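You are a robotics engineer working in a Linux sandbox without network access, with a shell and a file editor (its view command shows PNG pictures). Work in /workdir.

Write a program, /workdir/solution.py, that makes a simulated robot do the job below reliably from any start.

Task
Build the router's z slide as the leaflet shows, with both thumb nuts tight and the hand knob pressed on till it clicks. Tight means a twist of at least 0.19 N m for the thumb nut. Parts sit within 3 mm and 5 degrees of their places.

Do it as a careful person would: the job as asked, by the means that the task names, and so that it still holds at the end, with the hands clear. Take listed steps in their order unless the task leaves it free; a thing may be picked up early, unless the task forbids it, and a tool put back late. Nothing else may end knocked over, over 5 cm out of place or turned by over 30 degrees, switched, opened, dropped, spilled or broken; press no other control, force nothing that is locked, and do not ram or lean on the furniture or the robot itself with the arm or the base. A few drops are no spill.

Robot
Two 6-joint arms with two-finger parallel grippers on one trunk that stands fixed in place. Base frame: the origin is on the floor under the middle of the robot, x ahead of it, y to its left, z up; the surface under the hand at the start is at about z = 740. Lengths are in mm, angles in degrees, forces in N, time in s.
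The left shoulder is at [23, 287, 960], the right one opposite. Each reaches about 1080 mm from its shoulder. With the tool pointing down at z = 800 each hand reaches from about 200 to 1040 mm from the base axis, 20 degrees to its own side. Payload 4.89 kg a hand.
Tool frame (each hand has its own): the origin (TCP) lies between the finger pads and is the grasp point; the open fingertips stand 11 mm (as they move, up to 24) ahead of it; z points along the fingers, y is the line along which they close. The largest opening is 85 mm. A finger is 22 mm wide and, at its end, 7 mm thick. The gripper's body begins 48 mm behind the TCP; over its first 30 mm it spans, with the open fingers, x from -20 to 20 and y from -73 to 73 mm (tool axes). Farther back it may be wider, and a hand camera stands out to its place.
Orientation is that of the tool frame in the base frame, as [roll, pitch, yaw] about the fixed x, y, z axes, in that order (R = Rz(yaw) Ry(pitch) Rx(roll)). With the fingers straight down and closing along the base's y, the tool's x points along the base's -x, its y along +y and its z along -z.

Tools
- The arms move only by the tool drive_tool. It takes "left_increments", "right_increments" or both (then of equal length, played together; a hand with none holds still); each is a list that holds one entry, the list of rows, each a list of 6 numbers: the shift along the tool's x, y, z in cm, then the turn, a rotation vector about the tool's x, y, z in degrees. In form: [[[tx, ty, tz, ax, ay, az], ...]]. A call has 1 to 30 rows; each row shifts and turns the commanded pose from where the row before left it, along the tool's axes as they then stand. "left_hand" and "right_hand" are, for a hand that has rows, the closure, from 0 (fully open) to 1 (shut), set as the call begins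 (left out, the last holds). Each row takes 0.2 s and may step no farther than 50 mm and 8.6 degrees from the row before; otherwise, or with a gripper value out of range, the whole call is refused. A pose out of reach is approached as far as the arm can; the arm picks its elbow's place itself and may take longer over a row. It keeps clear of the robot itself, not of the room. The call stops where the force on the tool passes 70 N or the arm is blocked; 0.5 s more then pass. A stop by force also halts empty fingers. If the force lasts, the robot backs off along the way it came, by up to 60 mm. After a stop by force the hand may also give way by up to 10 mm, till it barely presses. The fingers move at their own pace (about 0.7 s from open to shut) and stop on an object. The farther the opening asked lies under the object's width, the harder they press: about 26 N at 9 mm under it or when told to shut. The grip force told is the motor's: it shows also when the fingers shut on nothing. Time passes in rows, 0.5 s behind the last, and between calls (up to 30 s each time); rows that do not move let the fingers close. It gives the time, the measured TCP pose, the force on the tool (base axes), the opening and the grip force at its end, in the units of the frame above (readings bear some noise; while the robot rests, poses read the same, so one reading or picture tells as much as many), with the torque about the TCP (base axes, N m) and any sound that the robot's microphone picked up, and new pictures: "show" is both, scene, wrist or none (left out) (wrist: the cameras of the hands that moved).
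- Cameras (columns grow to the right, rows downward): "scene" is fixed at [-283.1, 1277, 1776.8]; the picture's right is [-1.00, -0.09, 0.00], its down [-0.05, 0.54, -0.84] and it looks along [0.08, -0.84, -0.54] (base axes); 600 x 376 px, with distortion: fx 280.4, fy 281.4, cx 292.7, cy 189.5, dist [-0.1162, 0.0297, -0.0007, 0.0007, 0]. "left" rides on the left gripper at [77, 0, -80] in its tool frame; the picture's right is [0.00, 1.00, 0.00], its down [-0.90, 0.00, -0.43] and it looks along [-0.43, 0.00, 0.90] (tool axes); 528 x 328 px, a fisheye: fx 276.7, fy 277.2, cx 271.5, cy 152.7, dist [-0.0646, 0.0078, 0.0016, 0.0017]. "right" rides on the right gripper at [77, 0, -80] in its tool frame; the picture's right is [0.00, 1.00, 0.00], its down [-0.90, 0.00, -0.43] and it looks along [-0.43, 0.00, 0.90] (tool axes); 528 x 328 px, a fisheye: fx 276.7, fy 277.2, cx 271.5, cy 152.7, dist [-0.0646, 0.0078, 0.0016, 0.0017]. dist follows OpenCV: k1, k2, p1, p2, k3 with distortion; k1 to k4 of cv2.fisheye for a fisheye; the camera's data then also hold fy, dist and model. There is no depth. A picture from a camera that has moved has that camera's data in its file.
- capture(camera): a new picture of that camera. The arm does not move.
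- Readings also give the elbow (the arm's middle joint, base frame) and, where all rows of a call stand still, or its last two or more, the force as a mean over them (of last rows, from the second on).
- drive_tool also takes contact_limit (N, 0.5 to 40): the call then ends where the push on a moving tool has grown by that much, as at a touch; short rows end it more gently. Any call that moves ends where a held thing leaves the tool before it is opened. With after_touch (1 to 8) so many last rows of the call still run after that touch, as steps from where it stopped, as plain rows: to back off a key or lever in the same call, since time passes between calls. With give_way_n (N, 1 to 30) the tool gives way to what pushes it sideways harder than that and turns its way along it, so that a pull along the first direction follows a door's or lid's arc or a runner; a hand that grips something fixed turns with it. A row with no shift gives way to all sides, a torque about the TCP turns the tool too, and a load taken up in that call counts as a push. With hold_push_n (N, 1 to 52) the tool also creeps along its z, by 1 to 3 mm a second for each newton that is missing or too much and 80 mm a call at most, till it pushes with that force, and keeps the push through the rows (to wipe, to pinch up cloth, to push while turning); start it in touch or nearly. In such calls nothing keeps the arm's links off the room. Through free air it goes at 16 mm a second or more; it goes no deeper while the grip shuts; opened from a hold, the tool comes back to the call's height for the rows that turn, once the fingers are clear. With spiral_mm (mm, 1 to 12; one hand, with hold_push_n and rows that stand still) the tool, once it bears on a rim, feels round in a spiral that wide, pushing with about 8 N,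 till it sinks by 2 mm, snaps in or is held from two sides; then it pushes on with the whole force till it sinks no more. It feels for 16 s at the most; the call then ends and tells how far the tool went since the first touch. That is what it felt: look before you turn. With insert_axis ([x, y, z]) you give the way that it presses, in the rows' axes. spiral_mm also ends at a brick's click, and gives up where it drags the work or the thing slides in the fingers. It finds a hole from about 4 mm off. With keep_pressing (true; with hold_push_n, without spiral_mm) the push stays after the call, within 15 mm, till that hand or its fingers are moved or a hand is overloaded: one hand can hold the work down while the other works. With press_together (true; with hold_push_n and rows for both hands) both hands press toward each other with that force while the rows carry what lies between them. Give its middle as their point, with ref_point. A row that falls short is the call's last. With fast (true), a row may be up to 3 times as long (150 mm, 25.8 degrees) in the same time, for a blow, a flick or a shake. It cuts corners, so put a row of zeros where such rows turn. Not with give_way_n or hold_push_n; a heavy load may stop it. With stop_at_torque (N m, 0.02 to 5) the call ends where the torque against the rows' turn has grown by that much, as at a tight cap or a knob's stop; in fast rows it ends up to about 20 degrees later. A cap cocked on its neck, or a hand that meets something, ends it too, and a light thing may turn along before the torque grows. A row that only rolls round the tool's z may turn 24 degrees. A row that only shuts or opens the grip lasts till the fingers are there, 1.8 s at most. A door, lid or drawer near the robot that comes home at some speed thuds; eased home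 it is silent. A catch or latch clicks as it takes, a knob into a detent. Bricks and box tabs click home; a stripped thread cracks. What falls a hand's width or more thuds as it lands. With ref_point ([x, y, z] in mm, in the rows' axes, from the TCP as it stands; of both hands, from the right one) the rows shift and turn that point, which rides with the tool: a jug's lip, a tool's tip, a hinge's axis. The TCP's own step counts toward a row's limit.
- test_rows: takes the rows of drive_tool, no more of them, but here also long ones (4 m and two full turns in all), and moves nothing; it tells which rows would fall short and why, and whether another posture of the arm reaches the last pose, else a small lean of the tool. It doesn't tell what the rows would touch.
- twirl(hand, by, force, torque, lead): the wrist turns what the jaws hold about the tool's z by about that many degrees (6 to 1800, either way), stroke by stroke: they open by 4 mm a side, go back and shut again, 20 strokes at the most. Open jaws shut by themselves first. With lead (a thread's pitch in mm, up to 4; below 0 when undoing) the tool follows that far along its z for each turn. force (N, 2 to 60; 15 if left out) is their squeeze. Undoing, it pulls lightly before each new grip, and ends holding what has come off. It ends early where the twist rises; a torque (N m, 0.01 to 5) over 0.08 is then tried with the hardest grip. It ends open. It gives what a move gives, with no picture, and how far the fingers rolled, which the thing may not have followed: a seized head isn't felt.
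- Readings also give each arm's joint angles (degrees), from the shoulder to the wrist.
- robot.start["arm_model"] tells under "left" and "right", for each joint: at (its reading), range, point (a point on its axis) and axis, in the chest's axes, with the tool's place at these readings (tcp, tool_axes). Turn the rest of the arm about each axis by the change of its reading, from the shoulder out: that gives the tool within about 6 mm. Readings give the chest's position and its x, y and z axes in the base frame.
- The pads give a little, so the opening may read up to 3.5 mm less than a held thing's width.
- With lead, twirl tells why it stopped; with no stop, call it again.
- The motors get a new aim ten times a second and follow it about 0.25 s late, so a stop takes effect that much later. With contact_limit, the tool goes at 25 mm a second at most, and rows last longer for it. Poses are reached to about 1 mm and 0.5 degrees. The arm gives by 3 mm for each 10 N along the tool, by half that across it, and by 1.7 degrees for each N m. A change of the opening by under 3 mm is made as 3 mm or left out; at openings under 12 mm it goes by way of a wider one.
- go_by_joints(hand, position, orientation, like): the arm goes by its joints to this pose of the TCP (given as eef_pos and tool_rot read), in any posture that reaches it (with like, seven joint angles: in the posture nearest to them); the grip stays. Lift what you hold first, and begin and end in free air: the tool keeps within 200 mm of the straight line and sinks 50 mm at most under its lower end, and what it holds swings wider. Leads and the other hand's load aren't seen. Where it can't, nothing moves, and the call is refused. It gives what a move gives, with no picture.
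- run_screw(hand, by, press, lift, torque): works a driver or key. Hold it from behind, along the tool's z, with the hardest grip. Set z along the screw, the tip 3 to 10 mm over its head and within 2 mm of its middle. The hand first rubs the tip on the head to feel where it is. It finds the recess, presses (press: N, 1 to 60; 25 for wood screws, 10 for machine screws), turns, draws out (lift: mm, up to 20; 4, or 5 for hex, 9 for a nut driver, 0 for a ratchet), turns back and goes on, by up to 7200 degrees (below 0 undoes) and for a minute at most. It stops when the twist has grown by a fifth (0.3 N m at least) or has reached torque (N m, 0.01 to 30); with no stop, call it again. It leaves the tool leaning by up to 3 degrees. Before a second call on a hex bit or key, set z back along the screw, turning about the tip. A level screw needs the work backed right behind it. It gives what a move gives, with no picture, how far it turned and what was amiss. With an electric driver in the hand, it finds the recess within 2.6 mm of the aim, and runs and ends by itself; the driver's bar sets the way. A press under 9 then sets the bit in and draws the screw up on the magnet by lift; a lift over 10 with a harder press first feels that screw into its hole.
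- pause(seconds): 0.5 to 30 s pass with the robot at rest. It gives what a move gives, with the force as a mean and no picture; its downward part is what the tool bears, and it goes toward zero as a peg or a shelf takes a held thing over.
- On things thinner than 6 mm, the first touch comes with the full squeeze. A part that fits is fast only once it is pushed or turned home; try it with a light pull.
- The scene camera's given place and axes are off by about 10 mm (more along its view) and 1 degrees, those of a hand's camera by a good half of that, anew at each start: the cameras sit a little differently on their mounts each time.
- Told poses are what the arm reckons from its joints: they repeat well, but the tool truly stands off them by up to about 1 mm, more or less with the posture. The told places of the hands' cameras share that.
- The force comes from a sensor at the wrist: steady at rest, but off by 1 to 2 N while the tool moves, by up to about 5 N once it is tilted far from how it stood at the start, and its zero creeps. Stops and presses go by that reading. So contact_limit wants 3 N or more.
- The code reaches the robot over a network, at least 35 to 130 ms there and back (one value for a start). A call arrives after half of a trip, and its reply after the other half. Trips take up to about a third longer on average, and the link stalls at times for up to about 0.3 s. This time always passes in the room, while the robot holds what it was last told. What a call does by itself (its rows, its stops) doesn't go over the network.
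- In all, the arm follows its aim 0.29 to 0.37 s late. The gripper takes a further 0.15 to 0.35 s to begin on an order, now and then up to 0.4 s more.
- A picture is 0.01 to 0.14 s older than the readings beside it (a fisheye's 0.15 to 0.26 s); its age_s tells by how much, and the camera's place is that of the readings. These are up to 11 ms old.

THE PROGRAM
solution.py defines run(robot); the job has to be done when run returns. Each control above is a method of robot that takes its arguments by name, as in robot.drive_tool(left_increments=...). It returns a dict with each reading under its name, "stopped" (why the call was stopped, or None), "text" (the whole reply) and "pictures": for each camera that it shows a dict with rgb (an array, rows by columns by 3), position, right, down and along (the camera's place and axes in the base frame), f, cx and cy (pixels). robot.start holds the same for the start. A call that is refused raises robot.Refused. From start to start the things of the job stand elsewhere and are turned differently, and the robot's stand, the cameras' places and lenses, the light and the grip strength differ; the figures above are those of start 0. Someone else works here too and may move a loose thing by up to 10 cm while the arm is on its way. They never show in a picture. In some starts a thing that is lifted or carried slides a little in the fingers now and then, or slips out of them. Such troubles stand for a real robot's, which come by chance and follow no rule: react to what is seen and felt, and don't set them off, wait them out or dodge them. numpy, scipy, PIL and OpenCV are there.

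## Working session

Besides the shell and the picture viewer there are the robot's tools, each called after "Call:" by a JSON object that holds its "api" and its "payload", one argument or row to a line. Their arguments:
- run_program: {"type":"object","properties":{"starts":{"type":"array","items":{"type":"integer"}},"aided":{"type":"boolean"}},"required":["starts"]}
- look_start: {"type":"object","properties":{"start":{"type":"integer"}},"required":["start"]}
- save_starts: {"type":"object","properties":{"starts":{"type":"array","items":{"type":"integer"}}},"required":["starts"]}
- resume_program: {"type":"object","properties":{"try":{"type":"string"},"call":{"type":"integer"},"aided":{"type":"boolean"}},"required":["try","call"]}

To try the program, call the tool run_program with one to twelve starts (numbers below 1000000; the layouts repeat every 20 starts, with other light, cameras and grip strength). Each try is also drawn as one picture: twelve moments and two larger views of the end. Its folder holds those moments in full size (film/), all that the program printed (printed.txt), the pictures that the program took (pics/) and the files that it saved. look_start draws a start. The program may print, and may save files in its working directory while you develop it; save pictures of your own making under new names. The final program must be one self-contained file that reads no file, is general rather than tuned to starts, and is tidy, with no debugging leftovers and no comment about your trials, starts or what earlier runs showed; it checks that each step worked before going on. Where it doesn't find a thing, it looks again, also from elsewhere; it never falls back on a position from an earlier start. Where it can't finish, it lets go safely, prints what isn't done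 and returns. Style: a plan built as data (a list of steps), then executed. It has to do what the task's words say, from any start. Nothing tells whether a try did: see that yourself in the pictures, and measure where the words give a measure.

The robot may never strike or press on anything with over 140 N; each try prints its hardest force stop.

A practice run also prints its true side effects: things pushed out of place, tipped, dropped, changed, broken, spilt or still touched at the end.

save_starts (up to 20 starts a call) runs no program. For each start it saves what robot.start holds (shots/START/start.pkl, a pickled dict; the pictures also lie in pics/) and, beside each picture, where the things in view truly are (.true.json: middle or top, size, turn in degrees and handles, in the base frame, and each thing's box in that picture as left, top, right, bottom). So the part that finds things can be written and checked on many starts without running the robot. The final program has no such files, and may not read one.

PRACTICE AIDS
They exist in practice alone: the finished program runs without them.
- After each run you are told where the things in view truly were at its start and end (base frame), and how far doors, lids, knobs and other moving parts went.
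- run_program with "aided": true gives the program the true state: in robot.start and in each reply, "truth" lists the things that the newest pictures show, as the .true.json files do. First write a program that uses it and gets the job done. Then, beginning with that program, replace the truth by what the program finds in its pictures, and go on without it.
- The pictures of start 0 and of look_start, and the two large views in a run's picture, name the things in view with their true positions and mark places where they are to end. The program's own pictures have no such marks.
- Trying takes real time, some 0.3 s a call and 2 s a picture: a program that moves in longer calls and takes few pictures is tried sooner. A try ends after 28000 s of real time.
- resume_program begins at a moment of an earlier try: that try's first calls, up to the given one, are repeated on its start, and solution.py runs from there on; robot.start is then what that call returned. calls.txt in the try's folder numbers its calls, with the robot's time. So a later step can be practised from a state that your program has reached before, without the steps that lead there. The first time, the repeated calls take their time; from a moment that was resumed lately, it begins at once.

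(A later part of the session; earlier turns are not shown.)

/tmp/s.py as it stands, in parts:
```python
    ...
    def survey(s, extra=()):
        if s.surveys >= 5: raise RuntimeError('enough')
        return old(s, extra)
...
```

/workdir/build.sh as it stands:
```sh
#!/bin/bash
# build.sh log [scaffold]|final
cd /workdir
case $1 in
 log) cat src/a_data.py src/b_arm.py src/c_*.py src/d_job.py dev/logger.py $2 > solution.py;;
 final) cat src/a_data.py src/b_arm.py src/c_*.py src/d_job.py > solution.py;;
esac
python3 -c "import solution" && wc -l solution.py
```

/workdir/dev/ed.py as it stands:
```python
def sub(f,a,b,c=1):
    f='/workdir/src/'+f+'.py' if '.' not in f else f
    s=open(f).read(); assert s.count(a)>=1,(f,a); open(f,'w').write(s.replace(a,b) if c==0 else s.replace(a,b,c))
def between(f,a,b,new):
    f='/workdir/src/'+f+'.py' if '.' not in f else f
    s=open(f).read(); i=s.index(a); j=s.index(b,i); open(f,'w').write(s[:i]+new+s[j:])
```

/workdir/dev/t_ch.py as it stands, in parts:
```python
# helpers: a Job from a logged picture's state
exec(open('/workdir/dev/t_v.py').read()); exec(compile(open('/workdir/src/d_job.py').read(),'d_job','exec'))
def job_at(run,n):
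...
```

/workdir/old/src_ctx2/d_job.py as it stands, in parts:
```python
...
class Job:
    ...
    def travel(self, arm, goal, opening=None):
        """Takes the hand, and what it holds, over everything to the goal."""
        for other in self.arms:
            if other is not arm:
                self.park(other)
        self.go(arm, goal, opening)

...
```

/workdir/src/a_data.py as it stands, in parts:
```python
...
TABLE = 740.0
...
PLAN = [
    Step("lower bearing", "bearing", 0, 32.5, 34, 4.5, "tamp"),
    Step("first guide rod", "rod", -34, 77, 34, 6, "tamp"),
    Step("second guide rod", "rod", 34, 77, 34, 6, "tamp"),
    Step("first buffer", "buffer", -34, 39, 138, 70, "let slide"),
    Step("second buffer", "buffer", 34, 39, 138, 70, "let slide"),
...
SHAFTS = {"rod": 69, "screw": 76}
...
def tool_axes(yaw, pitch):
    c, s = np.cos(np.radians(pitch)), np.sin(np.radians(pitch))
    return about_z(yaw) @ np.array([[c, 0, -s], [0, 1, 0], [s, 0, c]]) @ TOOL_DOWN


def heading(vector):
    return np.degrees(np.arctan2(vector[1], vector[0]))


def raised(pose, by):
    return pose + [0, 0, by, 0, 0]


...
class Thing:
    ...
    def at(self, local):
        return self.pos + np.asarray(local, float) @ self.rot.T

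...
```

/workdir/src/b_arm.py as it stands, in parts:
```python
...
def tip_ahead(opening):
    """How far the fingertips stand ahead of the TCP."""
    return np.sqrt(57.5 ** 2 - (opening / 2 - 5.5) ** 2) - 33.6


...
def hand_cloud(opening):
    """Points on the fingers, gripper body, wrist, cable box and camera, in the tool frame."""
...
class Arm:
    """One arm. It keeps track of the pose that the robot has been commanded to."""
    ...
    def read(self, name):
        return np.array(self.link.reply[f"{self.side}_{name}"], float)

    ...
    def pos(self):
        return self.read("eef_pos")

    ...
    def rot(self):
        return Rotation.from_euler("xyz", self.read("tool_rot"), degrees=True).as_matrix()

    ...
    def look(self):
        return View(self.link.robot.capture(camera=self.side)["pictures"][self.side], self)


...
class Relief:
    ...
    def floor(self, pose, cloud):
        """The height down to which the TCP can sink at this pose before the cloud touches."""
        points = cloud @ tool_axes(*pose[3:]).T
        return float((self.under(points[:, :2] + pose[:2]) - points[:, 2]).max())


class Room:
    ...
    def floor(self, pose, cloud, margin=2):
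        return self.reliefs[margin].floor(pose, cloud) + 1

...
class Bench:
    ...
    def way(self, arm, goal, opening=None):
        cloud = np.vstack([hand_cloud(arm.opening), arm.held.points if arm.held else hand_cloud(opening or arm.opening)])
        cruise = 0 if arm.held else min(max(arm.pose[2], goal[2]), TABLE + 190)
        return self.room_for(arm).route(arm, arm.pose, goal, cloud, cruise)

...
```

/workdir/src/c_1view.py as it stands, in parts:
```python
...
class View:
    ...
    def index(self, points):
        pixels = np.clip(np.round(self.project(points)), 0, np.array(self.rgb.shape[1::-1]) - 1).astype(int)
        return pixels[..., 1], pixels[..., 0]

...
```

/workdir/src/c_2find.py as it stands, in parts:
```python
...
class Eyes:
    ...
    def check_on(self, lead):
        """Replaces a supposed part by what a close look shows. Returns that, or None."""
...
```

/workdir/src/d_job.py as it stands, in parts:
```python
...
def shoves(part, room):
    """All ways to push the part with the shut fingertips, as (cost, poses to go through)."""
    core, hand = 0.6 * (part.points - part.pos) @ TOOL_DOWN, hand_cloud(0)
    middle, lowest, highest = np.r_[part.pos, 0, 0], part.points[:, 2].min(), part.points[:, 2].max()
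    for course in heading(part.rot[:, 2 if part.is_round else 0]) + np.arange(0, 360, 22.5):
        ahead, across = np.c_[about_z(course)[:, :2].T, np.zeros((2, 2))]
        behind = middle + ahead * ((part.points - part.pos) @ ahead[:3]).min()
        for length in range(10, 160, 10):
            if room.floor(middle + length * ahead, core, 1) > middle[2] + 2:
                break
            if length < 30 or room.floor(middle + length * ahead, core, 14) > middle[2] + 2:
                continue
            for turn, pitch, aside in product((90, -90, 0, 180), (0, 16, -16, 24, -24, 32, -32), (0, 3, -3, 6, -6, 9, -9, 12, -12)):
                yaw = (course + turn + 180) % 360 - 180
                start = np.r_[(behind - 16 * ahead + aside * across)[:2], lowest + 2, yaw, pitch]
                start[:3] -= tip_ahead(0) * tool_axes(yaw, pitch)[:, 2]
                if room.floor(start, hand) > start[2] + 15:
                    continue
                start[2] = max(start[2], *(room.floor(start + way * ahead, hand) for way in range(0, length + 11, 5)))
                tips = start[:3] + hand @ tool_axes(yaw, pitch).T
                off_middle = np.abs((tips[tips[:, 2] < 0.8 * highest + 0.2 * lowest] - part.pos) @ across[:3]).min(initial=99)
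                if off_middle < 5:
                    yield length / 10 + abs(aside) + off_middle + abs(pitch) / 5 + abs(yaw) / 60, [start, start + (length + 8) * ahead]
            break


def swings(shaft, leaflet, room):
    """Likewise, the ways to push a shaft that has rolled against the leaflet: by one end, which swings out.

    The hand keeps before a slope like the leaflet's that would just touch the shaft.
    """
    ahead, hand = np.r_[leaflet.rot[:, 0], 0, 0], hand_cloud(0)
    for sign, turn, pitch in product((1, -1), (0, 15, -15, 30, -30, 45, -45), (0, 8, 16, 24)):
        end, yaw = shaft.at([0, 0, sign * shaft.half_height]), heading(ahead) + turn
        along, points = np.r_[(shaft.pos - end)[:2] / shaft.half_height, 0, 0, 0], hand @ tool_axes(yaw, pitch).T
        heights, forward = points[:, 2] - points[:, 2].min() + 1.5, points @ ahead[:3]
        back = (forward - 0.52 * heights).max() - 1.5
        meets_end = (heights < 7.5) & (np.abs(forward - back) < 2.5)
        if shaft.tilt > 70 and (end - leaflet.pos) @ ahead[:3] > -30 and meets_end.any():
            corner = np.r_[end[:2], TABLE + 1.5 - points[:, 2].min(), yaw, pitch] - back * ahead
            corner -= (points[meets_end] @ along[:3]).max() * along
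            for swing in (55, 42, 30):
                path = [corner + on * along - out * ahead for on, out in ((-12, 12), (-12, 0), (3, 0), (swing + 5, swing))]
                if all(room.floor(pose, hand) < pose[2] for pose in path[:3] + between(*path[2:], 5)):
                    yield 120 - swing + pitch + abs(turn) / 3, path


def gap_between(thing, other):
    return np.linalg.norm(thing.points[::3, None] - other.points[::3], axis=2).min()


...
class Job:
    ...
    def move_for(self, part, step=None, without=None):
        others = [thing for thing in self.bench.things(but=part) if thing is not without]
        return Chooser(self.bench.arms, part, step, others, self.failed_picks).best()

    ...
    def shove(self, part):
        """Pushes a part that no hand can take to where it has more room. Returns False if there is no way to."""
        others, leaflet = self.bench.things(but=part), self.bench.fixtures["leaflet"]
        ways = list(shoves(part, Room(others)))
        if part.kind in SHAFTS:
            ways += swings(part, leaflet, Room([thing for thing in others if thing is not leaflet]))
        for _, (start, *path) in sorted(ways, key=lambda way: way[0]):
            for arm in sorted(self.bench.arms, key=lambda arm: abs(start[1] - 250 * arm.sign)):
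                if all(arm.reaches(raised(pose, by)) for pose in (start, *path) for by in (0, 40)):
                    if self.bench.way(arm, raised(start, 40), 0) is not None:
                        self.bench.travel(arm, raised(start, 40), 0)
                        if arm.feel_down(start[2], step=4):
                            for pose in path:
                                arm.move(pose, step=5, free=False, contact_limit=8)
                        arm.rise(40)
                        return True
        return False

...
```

```bash
cd /workdir && cat src/b_arm.py; cat dev/mkres.py; grep -v "^[0-9]" runs/044_start102/log.txt | tail -30; ls runs | tail -8
```

```text
# ---------------------------------------------------------------- the arms

STILL = [[0.0] * 6]


def tip_ahead(opening):
    """How far the fingertips stand ahead of the TCP."""
    return np.sqrt(57.5 ** 2 - (opening / 2 - 5.5) ** 2) - 33.6


@lru_cache(maxsize=64)
def hand_cloud(opening):
    """Points on the fingers, gripper body, wrist, cable box and camera, in the tool frame."""
    tip, pad = tip_ahead(opening), opening / 2
    cuts = [(tip, 11, pad, pad + 6.5), (tip - 6, 8, pad, pad + 12.5), (tip - 35, 14, pad, pad + 15),
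            (tip - 39, 14, pad, pad + 30), (tip - 48, 19.5, pad, pad + 37), (tip - 59, 19.5, pad, pad + 44), (-48, 20, 0, 73)]
    points = []
    for z, half_x, inner, outer in cuts:
        outer = min(outer, 73)
        xs = np.linspace(-half_x, half_x, int(half_x / 1.5) + 2)
        ys = np.linspace(inner, outer, int((outer - inner) / 3) + 2)
        points += [(x, side * y, z) for x, y, side in product(xs, ys, (-1, 1))]
    for z, radius in ((-92, 26), (-94, 32), (-96, 39), (-168, 48), (-195, 70)):
        points += list(outline(disc(2 * radius, z, z), 48)[:48])
    points += product(np.linspace(-57, -24, 10), np.linspace(-18, 18, 10), (-81, -123))
    for along, y, back in product(np.linspace(-42, 16, 13), np.linspace(-21, 21, 9), (4, 28)):
        points.append(CAMERA_AT + along * np.array([0.9, 0, 0.43]) + back * np.array([0.43, 0, -0.9]) + [0, y, 0])
    return np.array(points)


def between(start, end, step, turn=8.0):
    """Poses that lead from start (left out) to end in small steps."""
    change = end - start
    count = max(np.linalg.norm(change[:3]) / step, np.linalg.norm(change[3:]) / turn, 1)
    return list(np.linspace(start, end, int(np.ceil(count)) + 1)[1:])


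class Link:
    """Passes calls on to the robot, and keeps its newest readings and what it has heard."""

    def __init__(self, robot):
        self.robot, self.reply, self.heard = robot, robot.start, ""

    def call(self, control, **arguments):
        try:
            self.reply = getattr(self.robot, control)(**arguments)
        except self.robot.Refused as refusal:
            raise Mishap(f"a call was refused: {refusal}") from refusal
        self.heard += " ".join(line for line in self.reply["text"].splitlines() if "heard" in line)
        return self.reply


class Arm:
    """One arm. It keeps track of the pose that the robot has been commanded to."""

    def __init__(self, link, side):
        self.link, self.side = link, side
        self.sign = 1 if side == "left" else -1
        self.home = np.array([420.0, 470 * self.sign, 1020, 0, 0])
        self.mount = np.zeros(6)
        self.skyline = Relief([], 0)
        self.base = None
        self.held = None
        self.take_measured_pose()

    def read(self, name):
        return np.array(self.link.reply[f"{self.side}_{name}"], float)

    @property
    def pos(self):
        return self.read("eef_pos")

    @property
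    def rot(self):
        return Rotation.from_euler("xyz", self.read("tool_rot"), degrees=True).as_matrix()

    @property
    def opening(self):
        return float(self.read("grip_width"))

    @property
    def is_home(self):
        return np.abs(self.pose - self.home).max() < 5

    @property
    def fingers(self):
        pad, tip = self.opening / 2, tip_ahead(self.opening)
        return [Thing("finger", np.array([0, side * pad, tip]), about_z(90 - 90 * side)).carried_by(self.pos, self.rot)
                for side in (1, -1)]

    def take_measured_pose(self):
        self.aim_pos, self.aim_rot, self.readings = self.pos, self.rot, 1
        yaw = heading(self.aim_rot[:, 1]) - 90
        shoulder, *_, wrist = self.read("joint angles")
        yaw += 360 * np.round((self.sign * (wrist - shoulder) - yaw) / 360)
        ahead = self.aim_rot[:, 2] @ about_z(yaw)
        self.pose = np.r_[self.aim_pos, yaw, np.degrees(np.arctan2(ahead[0], -ahead[2]))]

    def blend_measured_pose(self):
        """Averages out the error in what the commanded pose is thought to be."""
        self.readings = min(self.readings + 1, 5)
        turn = Rotation.from_matrix(self.aim_rot.T @ self.rot).as_rotvec() / self.readings
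        self.aim_pos = self.aim_pos + (self.pos - self.aim_pos) / self.readings
        self.aim_rot = self.aim_rot @ Rotation.from_rotvec(turn).as_matrix()

    def reaches(self, pose):
        """Whether the pose lies well within the arm's range, with its wrist clear of tall things and the parked arm."""
        axes, shoulder = tool_axes(*pose[3:]), np.array([60, 420 * self.sign, 960])
        wrist = pose[:3] - 242 * axes[:, 2] - shoulder
        radius = np.hypot(*wrist[:2])
        if radius < 280 or wrist[0] < 170 or np.hypot(max(wrist[0] - 360, 0), wrist[1] + 890 * self.sign) < 240:
            return False
        swing = heading(wrist) + self.sign * np.degrees(np.arcsin(134 / radius))
        outward, across, _ = about_z(swing).T
        link = np.cross(axes[:, 2], across)
        if np.linalg.norm(link) < 0.45:
            return False
        link /= np.linalg.norm(link)
        end = wrist - 100 * link
        joints = np.array([wrist, end, end + 70 * self.sign * across, end + 140 * self.sign * across]) + shoulder
        return (np.hypot(end @ outward, end[2]) < 808 and axes[:, 0] @ link < 0.97 and abs(pose[3] - swing) < 170
                and (joints[:, 2] > np.maximum(self.skyline.under(joints) + 50, TABLE + 110)).all())

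    def follows(self, path):
        """Whether the path keeps low, and the arm reaches all along it. Where it stands, it does."""
        away = np.abs(path - self.pose).max(1) > 15
        return path[:, 2].max() < max(self.pose[2] + 1, TABLE + 440) and all(map(self.reaches, path[away][::-1]))

    def drive(self, rows, opening=None, **options):
        options[f"{self.side}_increments"] = [rows]
        if opening is not None:
            options[f"{self.side}_hand"] = float(np.clip(1 - opening / 85, 0, 1))
        return self.link.call("drive_tool", **options)

    def set_opening(self, opening):
        for _ in range(3):
            if not self.drive(STILL, opening)["stopped"]:
                break
            self.take_measured_pose()

    def move(self, *poses, step=35.0, free=True, **options):
        """Goes through the poses. Returns False where a contact_limit ended the move."""
        path = [self.pose]
        for pose in poses:
            path += between(path[-1], pose, step)
        while len(path) > 1:
            leg, path = path[1:29], path[28:]
            rows, pos, rot = [], self.aim_pos, self.aim_rot
            for pose in leg:
                axes = tool_axes(*pose[3:])
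                turn = Rotation.from_matrix(rot.T @ axes).as_rotvec(degrees=True)
                rows.append(np.r_[(pose[:3] - pos) @ rot / 10, turn].tolist())
                pos, rot = pose[:3], axes
            reply = self.drive(rows + STILL, **options)
            if reply["stopped"] and "as much as was asked" in reply["stopped"]:
                self.rest_on_line(leg[-1])
                return False
            if reply["stopped"] or "out of reach" in reply["text"]:
                self.take_measured_pose()
                raise Mishap((reply["stopped"] or "a pose was out of reach").split(";")[0])
            self.pose, self.aim_pos, self.aim_rot = leg[-1], pos, rot
        if free:
            self.blend_measured_pose()
        return True

    def rest_on_line(self, goal):
        """After a touch the commanded pose lies on the way to the goal, as far as the tool got."""
        way = goal - self.pose
        share = (self.pos - self.pose[:3]) @ way[:3] / max(way[:3] @ way[:3], 1e-6)
        self.pose = self.pose + np.clip(share, -0.2, 1) * way
        self.aim_pos, self.aim_rot = self.pose[:3], tool_axes(*self.pose[3:])

    def feel_down(self, z, limit=6.0, step=1.5):
        """Sinks to the height z. Returns False if something is met before."""
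        return self.move(raised(self.pose, z - self.pose[2]), step=step, free=False, contact_limit=limit)

    def rise(self, by, **options):
        self.move(raised(self.pose, by), step=15, free=False, **options)

    def look(self):
        return View(self.link.robot.capture(camera=self.side)["pictures"][self.side], self)


# ---------------------------------------------------------------- room to move

class Relief:
    """How high things stand over each millimetre of the table, grown sideways by a margin."""

    CORNER, SIZE = np.array([100, -800]), np.array([1300, 1700])

    def __init__(self, things, margin):
        self.map = np.full(self.SIZE, TABLE, np.float32)
        hulls = [hull for thing in things for hull in thing.hulls]
        for hull in sorted(hulls, key=lambda points: points[:, 2].max()):
            corners = cv2.convexHull(np.round((hull[:, :2] - self.CORNER)[:, ::-1] * 16).astype(np.int32))
            top = float(hull[:, 2].max())
            cv2.fillConvexPoly(self.map, corners, top, shift=4)
            if margin:
                cv2.polylines(self.map, [corners], True, top, 2 * margin, shift=4)

    def under(self, points):
        cells = np.clip(np.round(points[..., :2] - self.CORNER).astype(int), 0, self.SIZE - 1)
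        return self.map[cells[..., 0], cells[..., 1]]

    def floor(self, pose, cloud):
        """The height down to which the TCP can sink at this pose before the cloud touches."""
        points = cloud @ tool_axes(*pose[3:]).T
        return float((self.under(points[:, :2] + pose[:2]) - points[:, 2]).max())


class Room:
    """Tells where a hand has room among some things."""

    def __init__(self, things):
        self.reliefs = {margin: Relief(things, margin) for margin in (1, 2, 3, 5, 8, 14)}

    def floor(self, pose, cloud, margin=2):
        return self.reliefs[margin].floor(pose, cloud) + 1

    def clearance(self, pose, cloud):
        """The widest margin that the hand keeps when it comes straight down to the pose."""
        best = 0
        for margin in (1, 2, 3, 5, 8):
            if self.floor(pose, cloud, margin) > pose[2] + 0.1:
                break
            best = margin
        return best

    def route(self, arm, start, goal, cloud, cruise=0):
        """A short and low way from right over the start to right over the goal, or None."""
        vias = [goal + [x, y, 0, 0, 0] for x, y in product((-220, -90, 0, 70), (-200, -110, 0, 110, 200))]
        for margin, least in ((14, cruise), (14, 0), (8, 0)):
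            paths = [self.path_through([start, goal], cloud, margin, least)]
            if not arm.follows(paths[0]) or arm.held and paths[0][:, 2].max() > max(start[2], goal[2]) + 25:
                paths += [self.path_through([start, via, goal], cloud, margin, least) for via in vias]
            for path in sorted(paths, key=lambda path: 12 * len(path) + 4 * path[:, 2].max() + 2 * path[:, 2].mean()):
                if arm.follows(path):
                    return path
        return None

    def path_through(self, stops, cloud, margin, least):
        """Level steps through the stops, lifted over what stands in the way, without dips."""
        path = np.array([stops[0]] + [pose for a, b in zip(stops, stops[1:])
                                      for pose in between(a, np.r_[b[:2], a[2], b[3:]], 12, 5)])
        heights = ndimage.maximum_filter1d([max(self.floor(pose, cloud, margin) + margin, least) for pose in path], 3)
        heights[[0, -1]] = np.maximum(heights[[0, -1]], [stops[0][2], stops[-1][2]])
        path[:, 2] = np.minimum(np.maximum.accumulate(heights), np.maximum.accumulate(heights[::-1])[::-1])
        return path


class Bench:
    """The two arms, what is known to stand on the table, and the ways among it."""

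    def __init__(self, robot):
        self.link = Link(robot)
        self.arms = [Arm(self.link, "left"), Arm(self.link, "right")]
        self.fixtures, self.parts, self.unsure = {}, [], []

    @property
    def loose_parts(self):
        return [part for part in self.parts if not part.fitted]

    def things(self, but=None):
        return [thing for thing in [*self.fixtures.values(), *self.parts] if thing is not but]

    def other(self, arm):
        return self.arms[arm is self.arms[0]]

    def room_for(self, arm):
        other = self.other(arm)
        busy = [Thing("hand", other.pos, other.rot), other.held.carried_by(other.pos, other.rot)] if other.held else []
        return Room(self.things() + self.unsure + busy)

    def travel(self, arm, goal, opening=None):
        """Takes the hand, and what it holds, over everything to the goal. An idle other arm makes room."""
        if not self.other(arm).held:
            self.park(self.other(arm))
        self.go(arm, goal, opening)

    def way(self, arm, goal, opening=None):
        cloud = np.vstack([hand_cloud(arm.opening), arm.held.points if arm.held else hand_cloud(opening or arm.opening)])
        cruise = 0 if arm.held else min(max(arm.pose[2], goal[2]), TABLE + 190)
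        return self.room_for(arm).route(arm, arm.pose, goal, cloud, cruise)

    def go(self, arm, goal, opening=None):
        path = self.way(arm, goal, opening)
        if path is None:
            raise Mishap("no way was found for the hand")
        if path[0, 2] > arm.pose[2] + 1:
            arm.rise(path[0, 2] - arm.pose[2])
        arm.move(*(path[1:] if arm.held else [*path[1:-1:2], path[-1]]), opening=opening)
        if arm.pose[2] > goal[2] + 0.5:
            arm.move(goal, step=12)

    def park(self, arm):
        if not arm.is_home:
            self.go(arm, arm.home)

# mkres.py RUN CALL [steps] : writes /tmp/res.py, a scaffold that goes on from that call (as after a mishap)
import sys,glob,re,pickle,numpy as np
run,call=sys.argv[1],int(sys.argv[2]); n=int(sys.argv[3]) if len(sys.argv)>3 else 99
F=sorted((int(re.findall(r'p(\d+)\.pkl',f)[0]),f) for f in glob.glob(f'/workdir/runs/{run}/p*.pkl'))
M={}; st=None
for k,f in [x for x in F if x[0]>call][:1]+[x for x in F if x[0]<=call][::-1]:
    d=pickle.load(open(f,'rb')); s=d['state']; st=st or s
    M.setdefault(d['side'],(s['mount'].tolist(),s['base'][0].tolist(),s['base'][1].tolist()))
    if len(M)==2: break
T=[(k,p.tolist(),r.tolist(),f) for k,p,r,f in st['things']]
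open('/tmp/res.py','w').write(f'''

def _main(job):
    b = job.bench
    for a in b.arms:
        m, p, r = {M!r}[a.side]; a.mount = np.array(m); a.base = Thing('base', np.array(p), np.array(r))
    T = [Thing(k, np.array(p), np.array(r), f) for k, p, r, f in {T!r}]
    b.fixtures = {{t.kind: t for t in T if t.kind in (*FIXTURES, 'leaflet')}}; b.parts = [t for t in T if t.kind not in b.fixtures]
    for a in b.arms: a.skyline = Relief([*b.fixtures.values(), heap_on(a.base)] + [in_rack('screw', b.fixtures['rack'], y) for y in RACK_HOLES], 45)
    i = [s.name for s in PLAN].index({st['step'][0]!r}); first = [1]; old = Job.bring
    def bring(s, step):
        if first: first.pop(); raise Mishap('resumed')
        return old(s, step)
    Job.bring = bring
    try:
        for step in PLAN[i:i + {n}]: job.do(step)
        print('The z slide is built.')
    except Mishap as m: print('Stopped', m)
''')
print(st['step'][0])
  SHOVE rod calls 9
  ok SURVEY 15 parts: screw[745,214,816]T0 carriage[519,-30,754]T0 bridge[824,124,747]T0 rod[874,41,747]T89 knob[528,-316,750]T0 bush[785,-323,757]T0 bush[781,-20,758]T0 nut[820,-159,747]T0 nut[655,111,748]T0 bearing[720,-155,752]T0 bearing[689,-211,755]T0 spacer[613,-86,745]T0 buffer[900,-280,745]T0 buffer[754,-73,745]T0 doubt rod
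  ok SURVEY 15 parts: screw[745,214,816]T0 carriage[519,-30,754]T0 bridge[824,123,747]T0 rod[874,42,747]T89 knob[528,-316,750]T0 bush[785,-323,757]T0 bush[780,-20,758]T0 nut[655,111,748]T0 nut[820,-159,748]T0 bearing[720,-155,752]T0 bearing[688,-211,755]T0 spacer[614,-86,745]T0 buffer[900,-281,745]T0 buffer[755,-73,745]T0 doubt 
  EXAM 0.44 rod [873.5  52.2 747.7] T91/90 err [-0.5  0.2  2.7]
  NO MOVE
  NO MOVE
  SHOVE rod calls 7
  ok SURVEY 15 parts: screw[744,214,816]T0 carriage[519,-31,754]T0 bridge[824,124,747]T0 rod[873,56,748]T89 knob[528,-316,750]T0 bush[785,-322,757]T0 bush[780,-19,758]T0 nut[655,111,748]T0 nut[819,-159,748]T0 bearing[720,-155,752]T0 spacer[614,-86,745]T0 buffer[899,-280,745]T0 buffer[754,-74,745]T0 bearing[692,-209,752]T0 doubt bearing rod
  ok SURVEY 15 parts: screw[744,214,816]T0 carriage[519,-30,754]T0 bridge[824,124,747]T0 rod[873,60,748]T89 knob[528,-316,750]T0 bush[785,-322,757]T0 bush[780,-19,758]T0 nut[819,-159,748]T0 nut[655,111,748]T0 bearing[720,-155,752]T0 bearing[691,-211,751]T0 spacer[613,-86,745]T0 buffer[754,-73,745]T0 buffer[899,-280,745]T0 doubt rod
first guide rod: no rod was found that a hand can take
  SEAT 0.12 dz 16.4 None
Traceback (most recent call last):
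  File "solution.py", line 2108, in run
    globals()['_job'] = Job(log); globals().get('_main', Job.run)(_job)
                                  ~~~~~~~~~~~~~~~~~~~~~~~~~~~~~~~^^^^^^
  File "solution.py", line 2156, in _main
    if kind == 'rod': job.do(PLAN[1])
                      ~~~~~~^^^^^^^^^
  File "solution.py", line 2069, in new
    r = old(*a, **k); m = after(r, b, *a, **k)
  File "solution.py", line 1948, in do
    arm = self.resume(step, take_off=misfits in (2, 4, 6))
  File "solution.py", line 1979, in resume
    return self.eyes.survey()
           ~~~~~~~~~~~~~~~~^^
  File "solution.py", line 2150, in survey
    if s.surveys >= 5: raise RuntimeError('enough')
                       ^^^^^^^^^^^^^^^^^^^^^^^^^^^^
RuntimeError: enough

042_start102
042_start105
043_start102
043_start105
043_start106
044_start102
044_start107
044_start112
```

```bash
cd /workdir && cat ev.sh; for s in 102 107; do echo == $s; grep -n -A1 -E "STAGED|SURVEY|SHOVE|EXAM|LOCAL|TRUE" runs/044_start$s/log.txt | cut -c1-130 | head -60; done; sed -n 1,200p dev/logger.py | cut -c1-220
```

```text
#!/bin/bash
# ev.sh RUN from to : event lines with call numbers
awk -v a=$2 -v b=$3 '/^[0-9]/{n=$1; next} n>=a && n<=b {print n, $0}' runs/$1/log.txt | sed -E 's/SURVEY ([0-9]+) parts:.*doubt/SURVEY \1 doubt/; s/  +/ /g' | cut -c1-${W:-150}
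== 102
46:  ok SURVEY 15 parts: screw[744,214,816]T0 rod[744,269,809]T0 rod[744,159,809]T0 carriage[519,-31,754]T0 bridge[824,124,747]T0 
47-44 r drive d=[1.4,0.1,-25.1] n=3 -> t=108.2 p=[697.7,-11.1,929.7] r=[179.8,-3.6,-120.0] f=[0.7,0.2,0.0] w=85.3 g=0.0 
--
56:  ok EXAM 0.61 rod [744.8 158.6 809. ] T0/0 err [-0.2 -1.4  0. ]
57-  ok MOVE left pick [745 159 864   0   0] a 0 w 10.0 place [694 -35 872 -75   0] cost 5
--
73:  TRUE [([835.0, 29.0, 755.0], 3.0, 80)]
74:  LOCAL [-43.9 -21.6  15. ]
75-67 l drive hand=1.0 d=[-0.4,-23.5,-0.1] n=3 -> t=165.8 p=[806.0,28.6,894.8] r=[179.9,8.2,-179.1] f=[0.7,-0.1,1.0] w=0.0 g=26.9 
--
84:  TRUE [([875.0, 29.0, 745.0], 1.0, 90)]
85:  LOCAL [ -3.9 -22.3   5. ]
86:  STAGED 75
87-76 l drive d=[0.2,-0.0,-35.3] n=4 -> t=185.9 p=[804.3,51.6,928.8] r=[179.9,-0.5,-180.0] f=[0.5,-0.6,-0.2] w=85.3 g=0.1 
--
105:  ok SURVEY 14 parts: screw[744,214,816]T0 carriage[519,-30,754]T0 bridge[824,124,747]T0 rod[745,269,809]T0 knob[528,-316,750]
106-  MISSING 1
--
127:  ok SURVEY 15 parts: screw[744,214,816]T0 carriage[519,-30,754]T0 bridge[824,123,747]T0 rod[745,269,809]T0 knob[528,-316,750]
128-STEP first guide rod
--
144:  ok EXAM 0.46 rod [874.5  27.7 745. ] T90/90 err [-0.5 -1.3  0. ]
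145-  NO MOVE
--
153:  EXAM 0.13 rod [744.8 158.7 809. ] T0/0 err [  -0.2 -111.3    0. ]
154-  NO MOVE
--
164:  SHOVE rod calls 9
165-145 r drive d=[0.0,0.0,-124.9] n=10 -> t=339.4 p=[810.5,19.8,930.0] r=[179.8,0.1,-179.1] f=[0.2,0.1,0.0] w=0.0 g=29.5 
--
183:  ok SURVEY 15 parts: screw[744,214,816]T0 carriage[519,-30,754]T0 bridge[823,124,747]T0 rod[875,35,745]T90 knob[528,-317,750]
184-163 l drive hand=0.0 d=[-250.9,9.5,-13.8] n=13 -> t=376.7 p=[856.8,13.8,929.7] r=[-179.9,7.5,-130.2] f=[0.2,-1.0,0.8] w=85.3 g
--
200:  ok EXAM 0.51 rod [874.8  33.1 745. ] T90/90 err [-0.2 -1.9  0. ]
201-  NO MOVE
--
213:  SHOVE rod calls 10
214-189 r drive d=[0.0,0.0,-124.9] n=10 -> t=439.6 p=[811.7,25.6,929.5] r=[179.8,-0.2,-178.9] f=[0.2,-0.2,-0.6] w=0.0 g=29.3 
--
232:  ok SURVEY 15 parts: screw[744,214,816]T0 carriage[519,-30,754]T0 bridge[824,124,747]T0 rod[874,41,747]T89 knob[528,-317,750]
233-207 l drive hand=0.0 d=[-45.7,69.5,-1.7] n=22 -> t=480.3 p=[698.7,50.2,929.4] r=[-179.9,-0.3,80.2] f=[0.3,-0.8,-0.2] w=85.3 g=
--
253:  ok SURVEY 15 parts: screw[744,214,816]T0 carriage[519,-30,754]T0 bridge[824,124,747]T0 rod[874,41,747]T89 knob[528,-317,750]
254-227 r drive hand=0.0 d=[-107.6,-4.6,-15.7] n=13 -> t=541.5 p=[856.3,19.0,917.1] r=[-179.7,7.6,-129.9] f=[-0.2,0.3,-0.1] w=85.3
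--
268:  ok EXAM 0.48 rod [874.2  41.4 747.1] T89/90 err [-0.8 -0.6  2.1]
269-  NO MOVE
--
279:  EXAM 0.12 rod [744.6 158.3 809. ] T0/0 err [  -0.4 -111.7    0. ]
280-250 l drive d=[-0.6,0.0,-11.2] n=2 -> t=588.8 p=[732.2,172.5,930.1] r=[-179.8,2.5,129.9] f=[0.0,-0.4,-0.6] w=85.3 g=0.0 
--
287:  EXAM 0.20 rod [729.3 198.8 835. ] T1/0 err [-15.7 -71.2  26. ]
288-  NO MOVE
--
298:  SHOVE rod calls 9
299-266 r drive d=[0.0,0.0,-124.9] n=10 -> t=632.1 p=[810.7,34.4,929.5] r=[179.8,0.2,-179.1] f=[-0.3,0.1,-0.5] w=0.0 g=28.5 
--
317:  ok SURVEY 15 parts: screw[745,214,816]T0 carriage[519,-30,754]T0 bridge[824,124,747]T0 rod[874,41,747]T89 knob[528,-316,750]
318-284 l drive hand=0.0 d=[-82.5,107.0,-9.2] n=24 -> t=672.6 p=[693.0,50.4,930.0] r=[180.0,-0.6,92.5] f=[-0.5,-0.3,-0.2] w=85.3 g
--
== 107
46:  ok SURVEY 15 parts: screw[744,316,816]T0 rod[744,261,809]T0 rod[744,371,809]T0 carriage[842,377,754]T0 bridge[559,31,747]T0 k
47-44 r drive d=[1.5,0.1,-25.1] n=3 -> t=109.5 p=[694.1,88.4,930.2] r=[179.9,-3.5,-120.0] f=[0.6,-0.1,-0.6] w=85.3 g=0.2 
--
57:  ok EXAM 0.58 rod [744.2 261.1 809. ] T0/0 err [-0.8  1.1  0. ]
58-  ok MOVE left pick [744 261 864   0   0] a 0 w 10.0 place [694  67 872 -68   0] cost 5
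--
74:  TRUE [([812.0, 146.0, 745.0], 2.0, 90)]
75:  LOCAL [-44.7  55.    5. ]
76-68 l drive hand=1.0 d=[0.2,-9.9,-0.0] n=3 -> t=167.1 p=[782.7,144.8,895.2] r=[-180.0,8.1,-178.1] f=[-0.1,-0.2,0.3] w=0.0 g=19.1
--
85:  TRUE [([854.0, 148.0, 745.0], 2.0, 90)]
86:  LOCAL [-2.6 55.6  5. ]
87:  STAGED 76
88-77 l drive d=[0.4,-0.1,-35.1] n=4 -> t=186.9 p=[783.4,155.6,929.1] r=[179.9,-0.2,179.9] f=[0.3,0.3,0.1] w=85.3 g=0.0 
--
106:  ok SURVEY 15 parts: screw[744,316,816]T0 carriage[842,377,754]T0 bridge[559,31,747]T0 rod[744,372,809]T0 knob[519,-95,750]T0
107-STEP first guide rod
--
124:  ok EXAM 0.49 rod [854.3 147.9 745. ] T90/90 err [ 0.3 -0.1  0. ]
125-  NO MOVE
--
133:  EXAM 0.10 rod [743.2 260.8 809. ] T0/0 err [  -1.8 -109.2   -0. ]
134-118 l drive hand=1.0 d=[-159.9,-153.1,4.5] n=12 -> t=274.5 p=[835.7,65.4,918.6] r=[180.0,0.2,-163.1] f=[-0.2,0.0,0.0] w=0.0 g=
--
141:  SHOVE rod calls 7
142-125 l drive d=[0.0,0.0,-124.9] n=10 -> t=291.9 p=[789.9,134.8,930.1] r=[180.0,0.2,-163.1] f=[0.3,0.2,-0.1] w=0.0 g=19.7 
--
160:  ok SURVEY 15 parts: screw[746,315,816]T0 carriage[842,377,754]T0 bridge[559,31,747]T0 rod[855,150,745]T90 knob[519,-95,750]T
161-143 r drive d=[48.8,-551.5,-80.8] n=27 -> t=331.5 p=[420.4,-470.0,1019.4] r=[179.9,0.1,-180.0] f=[0.9,0.1,0.5] w=85.3 g=0.0 
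--
178:  ok EXAM 0.60 rod [851.2 157.3 747.5] T90/90 err [-1.8  1.3  2.5]
179-  NO MOVE
--
187:  SHOVE rod calls 7
188-167 l drive d=[0.0,0.0,-124.9] n=10 -> t=384.0 p=[786.9,144.6,929.7] r=[180.0,0.2,-163.2] f=[0.0,0.1,0.2] w=0.0 g=18.7 
--
206:  ok SURVEY 15 parts: screw[744,316,816]T0 carriage[842,377,754]T0 bridge[559,31,747]T0 rod[851,163,748]T90 knob[519,-95,750]T
207-185 r drive hand=0.0 d=[-1.1,-110.6,3.3] n=22 -> t=425.1 p=[699.3,49.9,930.0] r=[-180.0,-0.6,-79.9] f=[0.5,-0.4,0.1] w=85.3 g=
--
227:  ok SURVEY 15 parts: screw[744,316,816]T0 carriage[842,377,754]T0 bridge[560,31,747]T0 rod[850,164,748]T90 knob[519,-95,750]T
228-205 l drive hand=0.0 d=[-73.3,-1.9,-18.0] n=13 -> t=491.9 p=[838.4,149.2,913.0] r=[179.9,2.3,-130.2] f=[-0.2,0.2,0.7] w=85.3 g
--
243:  ok EXAM 0.63 rod [850.5 163.1 747.5] T90/90 err [-1.5  1.1  2.5]
244-  NO MOVE
--
252:  EXAM 0.10 rod [743.2 261.3 809. ] T0/0 err [  -1.8 -108.7    0. ]
253-227 l drive d=[-0.6,-0.0,-11.1] n=2 -> t=528.5 p=[730.8,276.0,930.2] r=[-179.8,2.4,129.8] f=[0.0,0.2,0.2] w=85.3 g=0.0 
--
260:  EXAM 0.18 rod [735.1 328.6 835. ] T0/0 err [ -9.9 -41.4  26. ]
261-234 l drive hand=1.0 d=[-176.2,-201.3,19.8] n=14 -> t=544.6 p=[829.0,80.0,930.5] r=[-179.7,0.0,-162.8] f=[0.2,0.6,0.6] w=0.0 g
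--
268:  SHOVE rod calls 7
269-241 l drive d=[0.0,0.0,-124.9] n=10 -> t=562.2 p=[785.5,151.2,930.3] r=[-179.7,0.0,-162.8] f=[0.4,0.4,0.4] w=0.0 g=20.8 
--
287:  ok SURVEY 15 parts: screw[744,316,816]T0 carriage[842,377,754]T0 bridge[559,32,747]T0 rod[852,168,746]T92 knob[519,-95,750]T
288-259 r drive hand=0.0 d=[-27.3,-141.5,-1.1] n=19 -> t=601.6 p=[702.4,51.9,930.0] r=[-179.9,-0.5,-67.4] f=[-0.1,0.6,0.1] w=85.3 
--
309:  ok SURVEY 15 parts: screw[744,316,816]T0 carriage[842,377,754]T0 bridge[559,31,747]T0 rod[851,168,746]T92 knob[519,-95,750]T
310-280 l drive hand=0.0 d=[-35.2,-34.2,-11.8] n=12 -> t=666.7 p=[833.3,146.5,903.8] r=[179.9,7.3,-130.2] f=[-0.2,0.5,1.1] w=85.3 
--


class _Log:
    def __init__(s, robot):
        s._r = robot; s.start = robot.start; s.Refused = robot.Refused; s._f = open('log.txt', 'w'); s._n = 0; s._truth = None
    def __getattr__(s, name):
        def call(**kw):
            import pickle, sys
            r = getattr(s._r, name)(**kw); s._n += 1; s._truth = r.get('truth') or s._truth
            side = 'left' if 'left_increments' in kw or kw.get('hand') == 'left' or kw.get('camera') == 'left' else 'right'
            a = {k: v for k, v in kw.items() if not k.endswith('increments') and k not in ('hand', 'camera') and v is not None}
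            if side + '_increments' in kw:
                rows = np.array(kw[side + '_increments'][0]); a['d'] = (rows[:, :3].sum(0) * 10).round(1).tolist(); a['n'] = len(rows)
            x = [x for x in r['text'].split('\n') if not x.startswith(('left_', 'right_', 'chest', 'clock')) and 'joints allow' not in x]
            x = ' '.join(x).replace("the force on the tool changed by as much as was asked; the commanded pose now lies on the row's line, as far along as the tool got", 'TOUCH')
            g = lambda k: r.get(side + '_' + k)
            aa = ' '.join(f"{k.replace(side + '_', '')}={round(v, 2) if isinstance(v, float) else v}" for k, v in a.items())
            stack = []; f = sys._getframe(1)
            while f: stack.append(f.f_code.co_name); f = f.f_back
            stack = [n for n in stack if not n.startswith('<')]
            for c, p in r.get('pictures', {}).items():
                job = globals().get('_job'); arm = job and job.bench.arms[c == 'right']
                st = job and dict(held=arm.held and (arm.held.kind, arm.held.pos, arm.held.rot), mount=arm.mount, base=arm.base and (arm.base.pos, arm.base.rot), things=[(t.kind, t.pos, t.rot, t.fitted) for t in job.benc
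                p = dict(p, rgb=cv2.imencode('.png', p['rgb'])[1])
                pickle.dump(dict(pic=p, side=c, truth=r.get('truth'), state=st, by=stack[1:9], read={k: v for k, v in (arm.link.reply if arm else r).items() if k not in ('pictures', 'text', 'truth', 'arm_model')}), open(
            tr = ''
            if r.get('truth') and g('eef_pos'):
                t = min(r['truth'], key=lambda t: np.linalg.norm(np.array(t['centre']) - g('eef_pos') + [0, 0, 24]))
                if np.linalg.norm(np.array(t['centre']) - g('eef_pos')) < 90: tr = f" [{t['name'].split()[-1]} {[int(v) for v in t['centre']]} {t.get('yaw', 0):.0f}/{t.get('tilt')}]"
            if name == 'capture': s._f.write(f"{s._n} {side[0]} PIC {' '.join(stack[1:4])}\n")
            else: s._f.write(f"{s._n} {side[0]} {name[:5]} {aa} -> t={r.get('clock')} p={g('eef_pos')} r={g('tool_rot')} f={g('wrist_force')} w={g('grip_width')} g={g('grasp_force')}{tr} {x}\n".replace(', ', ','))
            s._f.flush()
            return r
        return call


def _spy(log):
    names = {'ball bearing': 'bearing', 'guide rod': 'rod', 'rubber buffer': 'buffer', 'flanged bush': 'bush', 'lead screw': 'screw', 'top bridge': 'bridge', 'thumb nut': 'nut', 'hand knob': 'knob'}
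    def err(t):
        if t is None: return 'None'
        L = [x for x in log._truth or [] if names.get(x['name'], x['name']) == t.kind]
        s = f"{t.kind} {t.pos.round(1)} T{t.tilt:.0f}"
        if not L: return s
        x = min(L, key=lambda x: np.linalg.norm(x['centre'] - t.pos))
        return s + f"/{x['tilt']} err {(t.pos - x['centre']).round(1)}"
    def wrap(cls, name, after, before=None):
        old = getattr(cls, name)
        def new(*a, **k):
            b = before(*a, **k) if before else None
            r = old(*a, **k); m = after(r, b, *a, **k)
            if m: print('  ' + m)
            return r
        setattr(cls, name, new)
    oldfit = fit_edges; last = {}
    def fit(*a, **k):
        last['q'] = r = oldfit(*a, **k); return r
    globals()['fit_edges'] = fit
    oldbest = best_of
    def best(*a):
        last['m'] = r = oldbest(*a); return r
    globals()['best_of'] = best
    def step(s, st): globals()['_step'] = tuple(st); print('STEP', st.name)
    wrap(Job, 'do', lambda *a: '', step)
    wrap(Eyes, 'calibrate', lambda r, b, s, arm: f"ok CAL {arm.side} {arm.mount.round(1)} base {arm.base.pos.round(1)} q {last['q'][1]:.2f}")
    wrap(Eyes, 'sort_out', lambda r, b, s, v: f"ok SURVEY {len(s.bench.parts)} parts: " + ' '.join(f"{p.kind}{p.pos.round().astype(int).tolist()}T{p.tilt:.0f}".replace(' ', '') for p in s.bench.parts if not p.fitted) + '
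    wrap(Eyes, 'examine', lambda r, b, s, lead: f"{'ok ' if r.merit > .45 else ''}EXAM {r.merit:.2f} {err(r.thing)}")
    wrap(Eyes, 'confirm', lambda r, b, s, arm, part: f"ok CONF q {last['q'][1]:.2f} shift {(part.pos - b).round(1)} {err(part)}", lambda s, arm, part: part.pos.copy())
    wrap(Eyes, 'check_held', lambda r, b, s, arm: f"{'ok ' if np.linalg.norm(arm.held.pos - b) < 1.6 else ''}HELD {(arm.held.pos - b).round(1)} m {last['m'].merit:.2f} {err(arm.held.carried_by(arm.pos, arm.rot))}", lambd
    wrap(Eyes, 'over_seat', lambda r, b, s, st: f"{'ok ' if r else ''}SEAT {last['m'].merit:.2f} dz {last['m'].thing and round(last['m'].thing.pos[2] - TABLE - st.seat, 1)} {err(r)}", lambda *a: last.update(m=Sighting(0,
    wrap(Chooser, 'best', lambda m, b, s: f"{'ok ' if m.final else ''}MOVE {m.arm.side} pick {m.grasp.pose.round().astype(int)} a {m.grasp.aside} w {m.grasp.width} place {m.place.round().astype(int)} cost {m.cost:.0f}" i
    wrap(Job, 'shove', lambda r, b, s, part: f"SHOVE {part.kind} calls {log._n - b}", lambda s, part: log._n)
    wrap(Job, 'press', lambda r, b, s, arm, part, f, **k: f"{'ok ' if abs(r) < 1.8 else ''}PRESS {part.kind} {r:.1f}")
    oldw = Job.work_in
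    def work(arm, lowest, enough):
        n = log._n; r = oldw(arm, lowest, enough); n = log._n - n
        print(f"  {'ok ' if n < 2 else ''}WORK {r} calls {n} left {arm.pose[2] - enough:.1f}"); return r
    Job.work_in = staticmethod(work)


def run(robot):
    import builtins, traceback
    log = _Log(robot); old = builtins.print
    def both(*a, **k):
        old(*a, file=log._f); log._f.flush()
    globals()['print'] = both
    np.set_printoptions(suppress=True, precision=1, linewidth=200)
    try:
        _spy(log)
        globals()['_job'] = Job(log); globals().get('_main', Job.run)(_job)
    except Exception:
        both(traceback.format_exc()); old(traceback.format_exc()[-150:])
    finally:
        log._f.close()
```

```bash
cd /workdir && PYTHONPATH=dev python3 - <<'E'
from ed import *
s=open('src/d_job.py').read()
a=s.index('def swings('); b=s.index('def gap_between')
new='''def swings(shaft, leaflet, room):
    """Likewise for a shaft that has rolled against the leaflet: a slanted pad hooks behind its end and swings that out."""
    ahead, hand = np.r_[leaflet.rot[:, 0], 0, 0], hand_cloud(30)
    for sign, turn, pitch in product((1, -1), (45, 35, 25), (0, 8, 16)):
        end = shaft.at([0, 0, sign * shaft.half_height])
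        along = np.r_[(shaft.pos - end)[:2] / shaft.half_height, 0, 0, 0]
        side = np.sign(along[:3] @ leaflet.rot[:, 1])
        yaw = heading(ahead) + side * turn
        points, corner = (np.array(local) @ tool_axes(yaw, pitch).T for local in (hand, [-11, -15 * side, tip_ahead(30)]))
        sole = points[:, 2].min()
        beyond = ((points - corner) @ ahead[:3] - 0.52 * (points[:, 2] - sole)).max()
        if shaft.tilt > 70 and (end - leaflet.pos) @ ahead[:3] > -30 and beyond < 8:
            at_end = np.r_[end[:2] - corner[:2], TABLE + 1.5 - sole, yaw, pitch]
            for swing in (55, 42, 30):
                path = [at_end + on * along - out * ahead for on, out in ((-8, 15), (-8, -7), (10, -7), (10 + 0.6 * swing, swing))]
                if all(room.floor(pose, hand) < pose[2] for pose in path[:3] + between(*path[2:], 5)):
                    yield 120 - swing + pitch - turn / 3, 30, path


'''
s=s[:a]+new+s[b:]
open('src/d_job.py','w').write(s)
sub('d_job','''    """All ways to push the part with the shut fingertips, as (cost, poses to go through)."""''','''    """All ways to push the part with the fingertips, as (cost, opening, poses to go through)."""''')
sub('d_job','''                    yield length / 10 + abs(aside) + off_middle + abs(pitch) / 5 + abs(yaw) / 60, [start, start + (length + 8) * ahead]''','''                    cost = length / 10 + abs(aside) + off_middle + abs(pitch) / 5 + abs(yaw) / 60
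                    yield cost, 0, [start, start + (length + 8) * ahead]''')
sub('d_job','for _, (start, *path) in sorted','for _, opening, (start, *path) in sorted')
sub('d_job','self.bench.way(arm, raised(start, 40), 0)','self.bench.way(arm, raised(start, 40), opening)')
sub('d_job','self.bench.travel(arm, raised(start, 40), 0)','self.bench.travel(arm, raised(start, 40), opening)')
E
./ev.sh 044_start102 100 145; ./ev.sh 044_start107 90 125; cat /tmp/t6.py
```

```text
113 ok SURVEY 15 doubt rod
113 STEP first guide rod
128 ok EXAM 0.46 rod [874.5 27.7 745. ] T90/90 err [-0.5 -1.3 0. ]
128 NO MOVE
135 EXAM 0.13 rod [744.8 158.7 809. ] T0/0 err [ -0.2 -111.3 0. ]
135 NO MOVE
144 SHOVE rod calls 9
94 ok SURVEY 15 doubt rod
94 STEP first guide rod
110 ok EXAM 0.49 rod [854.3 147.9 745. ] T90/90 err [ 0.3 -0.1 0. ]
110 NO MOVE
117 EXAM 0.10 rod [743.2 260.8 809. ] T0/0 err [ -1.8 -109.2 -0. ]
124 SHOVE rod calls 7
exec(open('/workdir/dev/t_leaf.py').read().split("def one")[0])
for run in sys.argv[1:]:
    j,d=job_at(run,first(run)); b=j.bench; leaf=b.fixtures['leaflet']; leaf.pos=leaf.at([4.5,0,0]); keep=[p for p in b.parts if p.kind=='screw']
    y0=((b.fixtures['base'].pos-leaf.pos)@leaf.rot)[1]; out=''
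    for dy in (0,60,120,180):
        out+='  '
        for gap in (0,7,14,22):
            rod=lying('rod',leaf.at([-1-gap,y0+dy,5]),heading(leaf.rot[:,1])); b.parts=keep+[rod]
            W=[w for _,w in swings(rod,leaf,Room([t for t in b.things(but=rod) if t is not leaf]))]
            R=[w for w in W for a in b.arms if all(a.reaches(raised(p,by)) for p in w for by in (0,40))]
            out+='s' if can_shove(j,rod) else str(max(np.linalg.norm(w[3]-w[2]) for w in R)*.7)[0] if R else 'r' if W else '.'
    print(run,b.fixtures['base'].pos.round(),leaf.pos.round(),out,flush=True)
```

```bash
cd /workdir && cat > dev/res_sw.sh <<'E'
#!/bin/bash
cd /workdir; python3 dev/mkres.py $1 $2 1
python3 - <<'P'
s=open('/tmp/res.py').read()
a=s.index("    i = [s.name")
s=s[:a]+'''    log = job.robot; leaf = b.fixtures['leaflet']
    def truth():
        print('  TRUE', [(t['name'], t['centre'], t['yaw'], t['tilt']) for t in log._truth if t['name'] in ('guide rod', 'lead screw') and t['centre'][2] < 770 or 'leaf' in t['name']])
    rod = next(p for p in b.parts if p.kind in SHAFTS and p.tilt > 70)
    for p in b.parts: p.fitted = p.kind == 'rod' and p.is_standing_shaft
    old = Arm.move
    def move(s, *a, **k):
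        r = old(s, *a, **k)
        if k.get('contact_limit') == 8: s.look(); truth()
        return r
    Arm.move = move
    print('  shove', job.shove(rod))
    job.eyes.survey()
    part = job.eyes.check_on(min((p for p in b.parts if p.kind == rod.kind), key=lambda p: p.pos[2]))
    print('  then', job.move_for(part, PLAN[1]) is not None); truth()
'''
open('/tmp/res.py','w').write(s)
P
./build.sh log /tmp/res.py
E
chmod +x dev/res_sw.sh; dev/res_sw.sh 044_start102 128; grep -c . /tmp/res.py; grep -o "('rod'[^)]*)" /tmp/res.py
```

```text
first guide rod
2135 solution.py
22
('rod', [744.512452524219, 269.1749034676692, 809.0468428658024], [[0.9999999999999967, -2.687064226573635e-12, 8.123072645807804e-08], [2.6874757234328313e-12, 1.0, -5.065778396060797e-09], [-8.123072645806444e-08, 5.065778396279089e-09, 0.9999999999999968]], np.True_)
('rod', [874.4738082247956, 27.71550581512067, 745.01030585024], [[-9.346580669871915e-11, -0.9999218905312744, -0.01249851336604059], [6.676533521777746e-09, -0.012498513366040593, 0.9999218905312744], [-0.9999999999999996, 1.0011766548669409e-11, 6.677180204959545e-09]], False)
```

Call:
{"api": "resume_program", "payload": {
  "try": "044_start102",
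  "call": 128,
  "aided": true
}}

```text
start 102: the program ran to its end; ended at 389 s after 46 calls; force stops 0; side effects: none; picture: runs/045_start102/film.png
truly, at the start (base frame, mm): ball bearing middle [692.0, -210.0, 754.0], turned -80.0 degrees; guide rod middle [745.0, 270.0, 809.0], turned -90.0 degrees; rubber buffer middle [900.0, -281.0, 745.0], turned 44.0 degrees; flanged bush middle [785.0, -322.0, 757.0], turned -3.0 degrees; ball bearing middle [720.0, -155.0, 752.0], turned -91.0 degrees; guide rod middle [745.0, 160.0, 809.0], turned -90.0 degrees; rubber buffer middle [755.0, -73.0, 745.0], turned -89.0 degrees; flanged bush middle [781.0, -19.0, 757.0], turned -153.0 degrees; carriage middle [520.0, -30.0, 754.0], turned 169.0 degrees; lead screw middle [745.0, 215.0, 816.0], turned -90.0 degrees; top bridge middle [824.0, 124.0, 747.0], turned 89.0 degrees; spacer middle [614.0, -86.0, 745.0], turned -109.0 degrees; thumb nut middle [655.0, 112.0, 748.0], turned -126.0 degrees; thumb nut middle [820.0, -159.0, 748.0], turned 164.0 degrees; hand knob middle [528.0, -316.0, 750.0], turned 72.0 degrees
truly, at the end (base frame, mm): ball bearing middle [692.0, -210.0, 754.0], turned -80.0 degrees; guide rod middle [745.0, 270.0, 809.0], turned -90.0 degrees; rubber buffer middle [900.0, -281.0, 745.0], turned 44.0 degrees; flanged bush middle [785.0, -322.0, 757.0], turned -3.0 degrees; ball bearing middle [720.0, -155.0, 752.0], turned -91.0 degrees; guide rod middle [845.0, 62.0, 745.0], turned -33.0 degrees; rubber buffer middle [755.0, -73.0, 745.0], turned -89.0 degrees; flanged bush middle [781.0, -19.0, 757.0], turned -153.0 degrees; carriage middle [520.0, -30.0, 754.0], turned 169.0 degrees; lead screw middle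 [745.0, 215.0, 816.0], turned -90.0 degrees; top bridge middle [820.0, 127.0, 747.0], turned 84.0 degrees; spacer middle [614.0, -86.0, 745.0], turned -109.0 degrees; thumb nut middle [655.0, 112.0, 748.0], turned -126.0 degrees; thumb nut middle [820.0, -159.0, 748.0], turned 164.0 degrees; hand knob middle [528.0, -316.0, 750.0], turned 72.0 degrees; slide leaflet middle [979.0, 58.0, 873.0], turned -88.0 degrees
truly, parts that move: flat box right lid wing turns from 90 (shut) to 0 (open) degrees: 0 at the start, 0 to 0 on the way, 0 at the end; flat box lid flap turns from 90 (shut) to 0 (open) degrees: 0 at the start, 0 to 0 on the way, 0 at the end; flat box lid turns from 90 (shut) to 0 (open) degrees: 0 at the start, 0 to 0 on the way, 0 at the end
```

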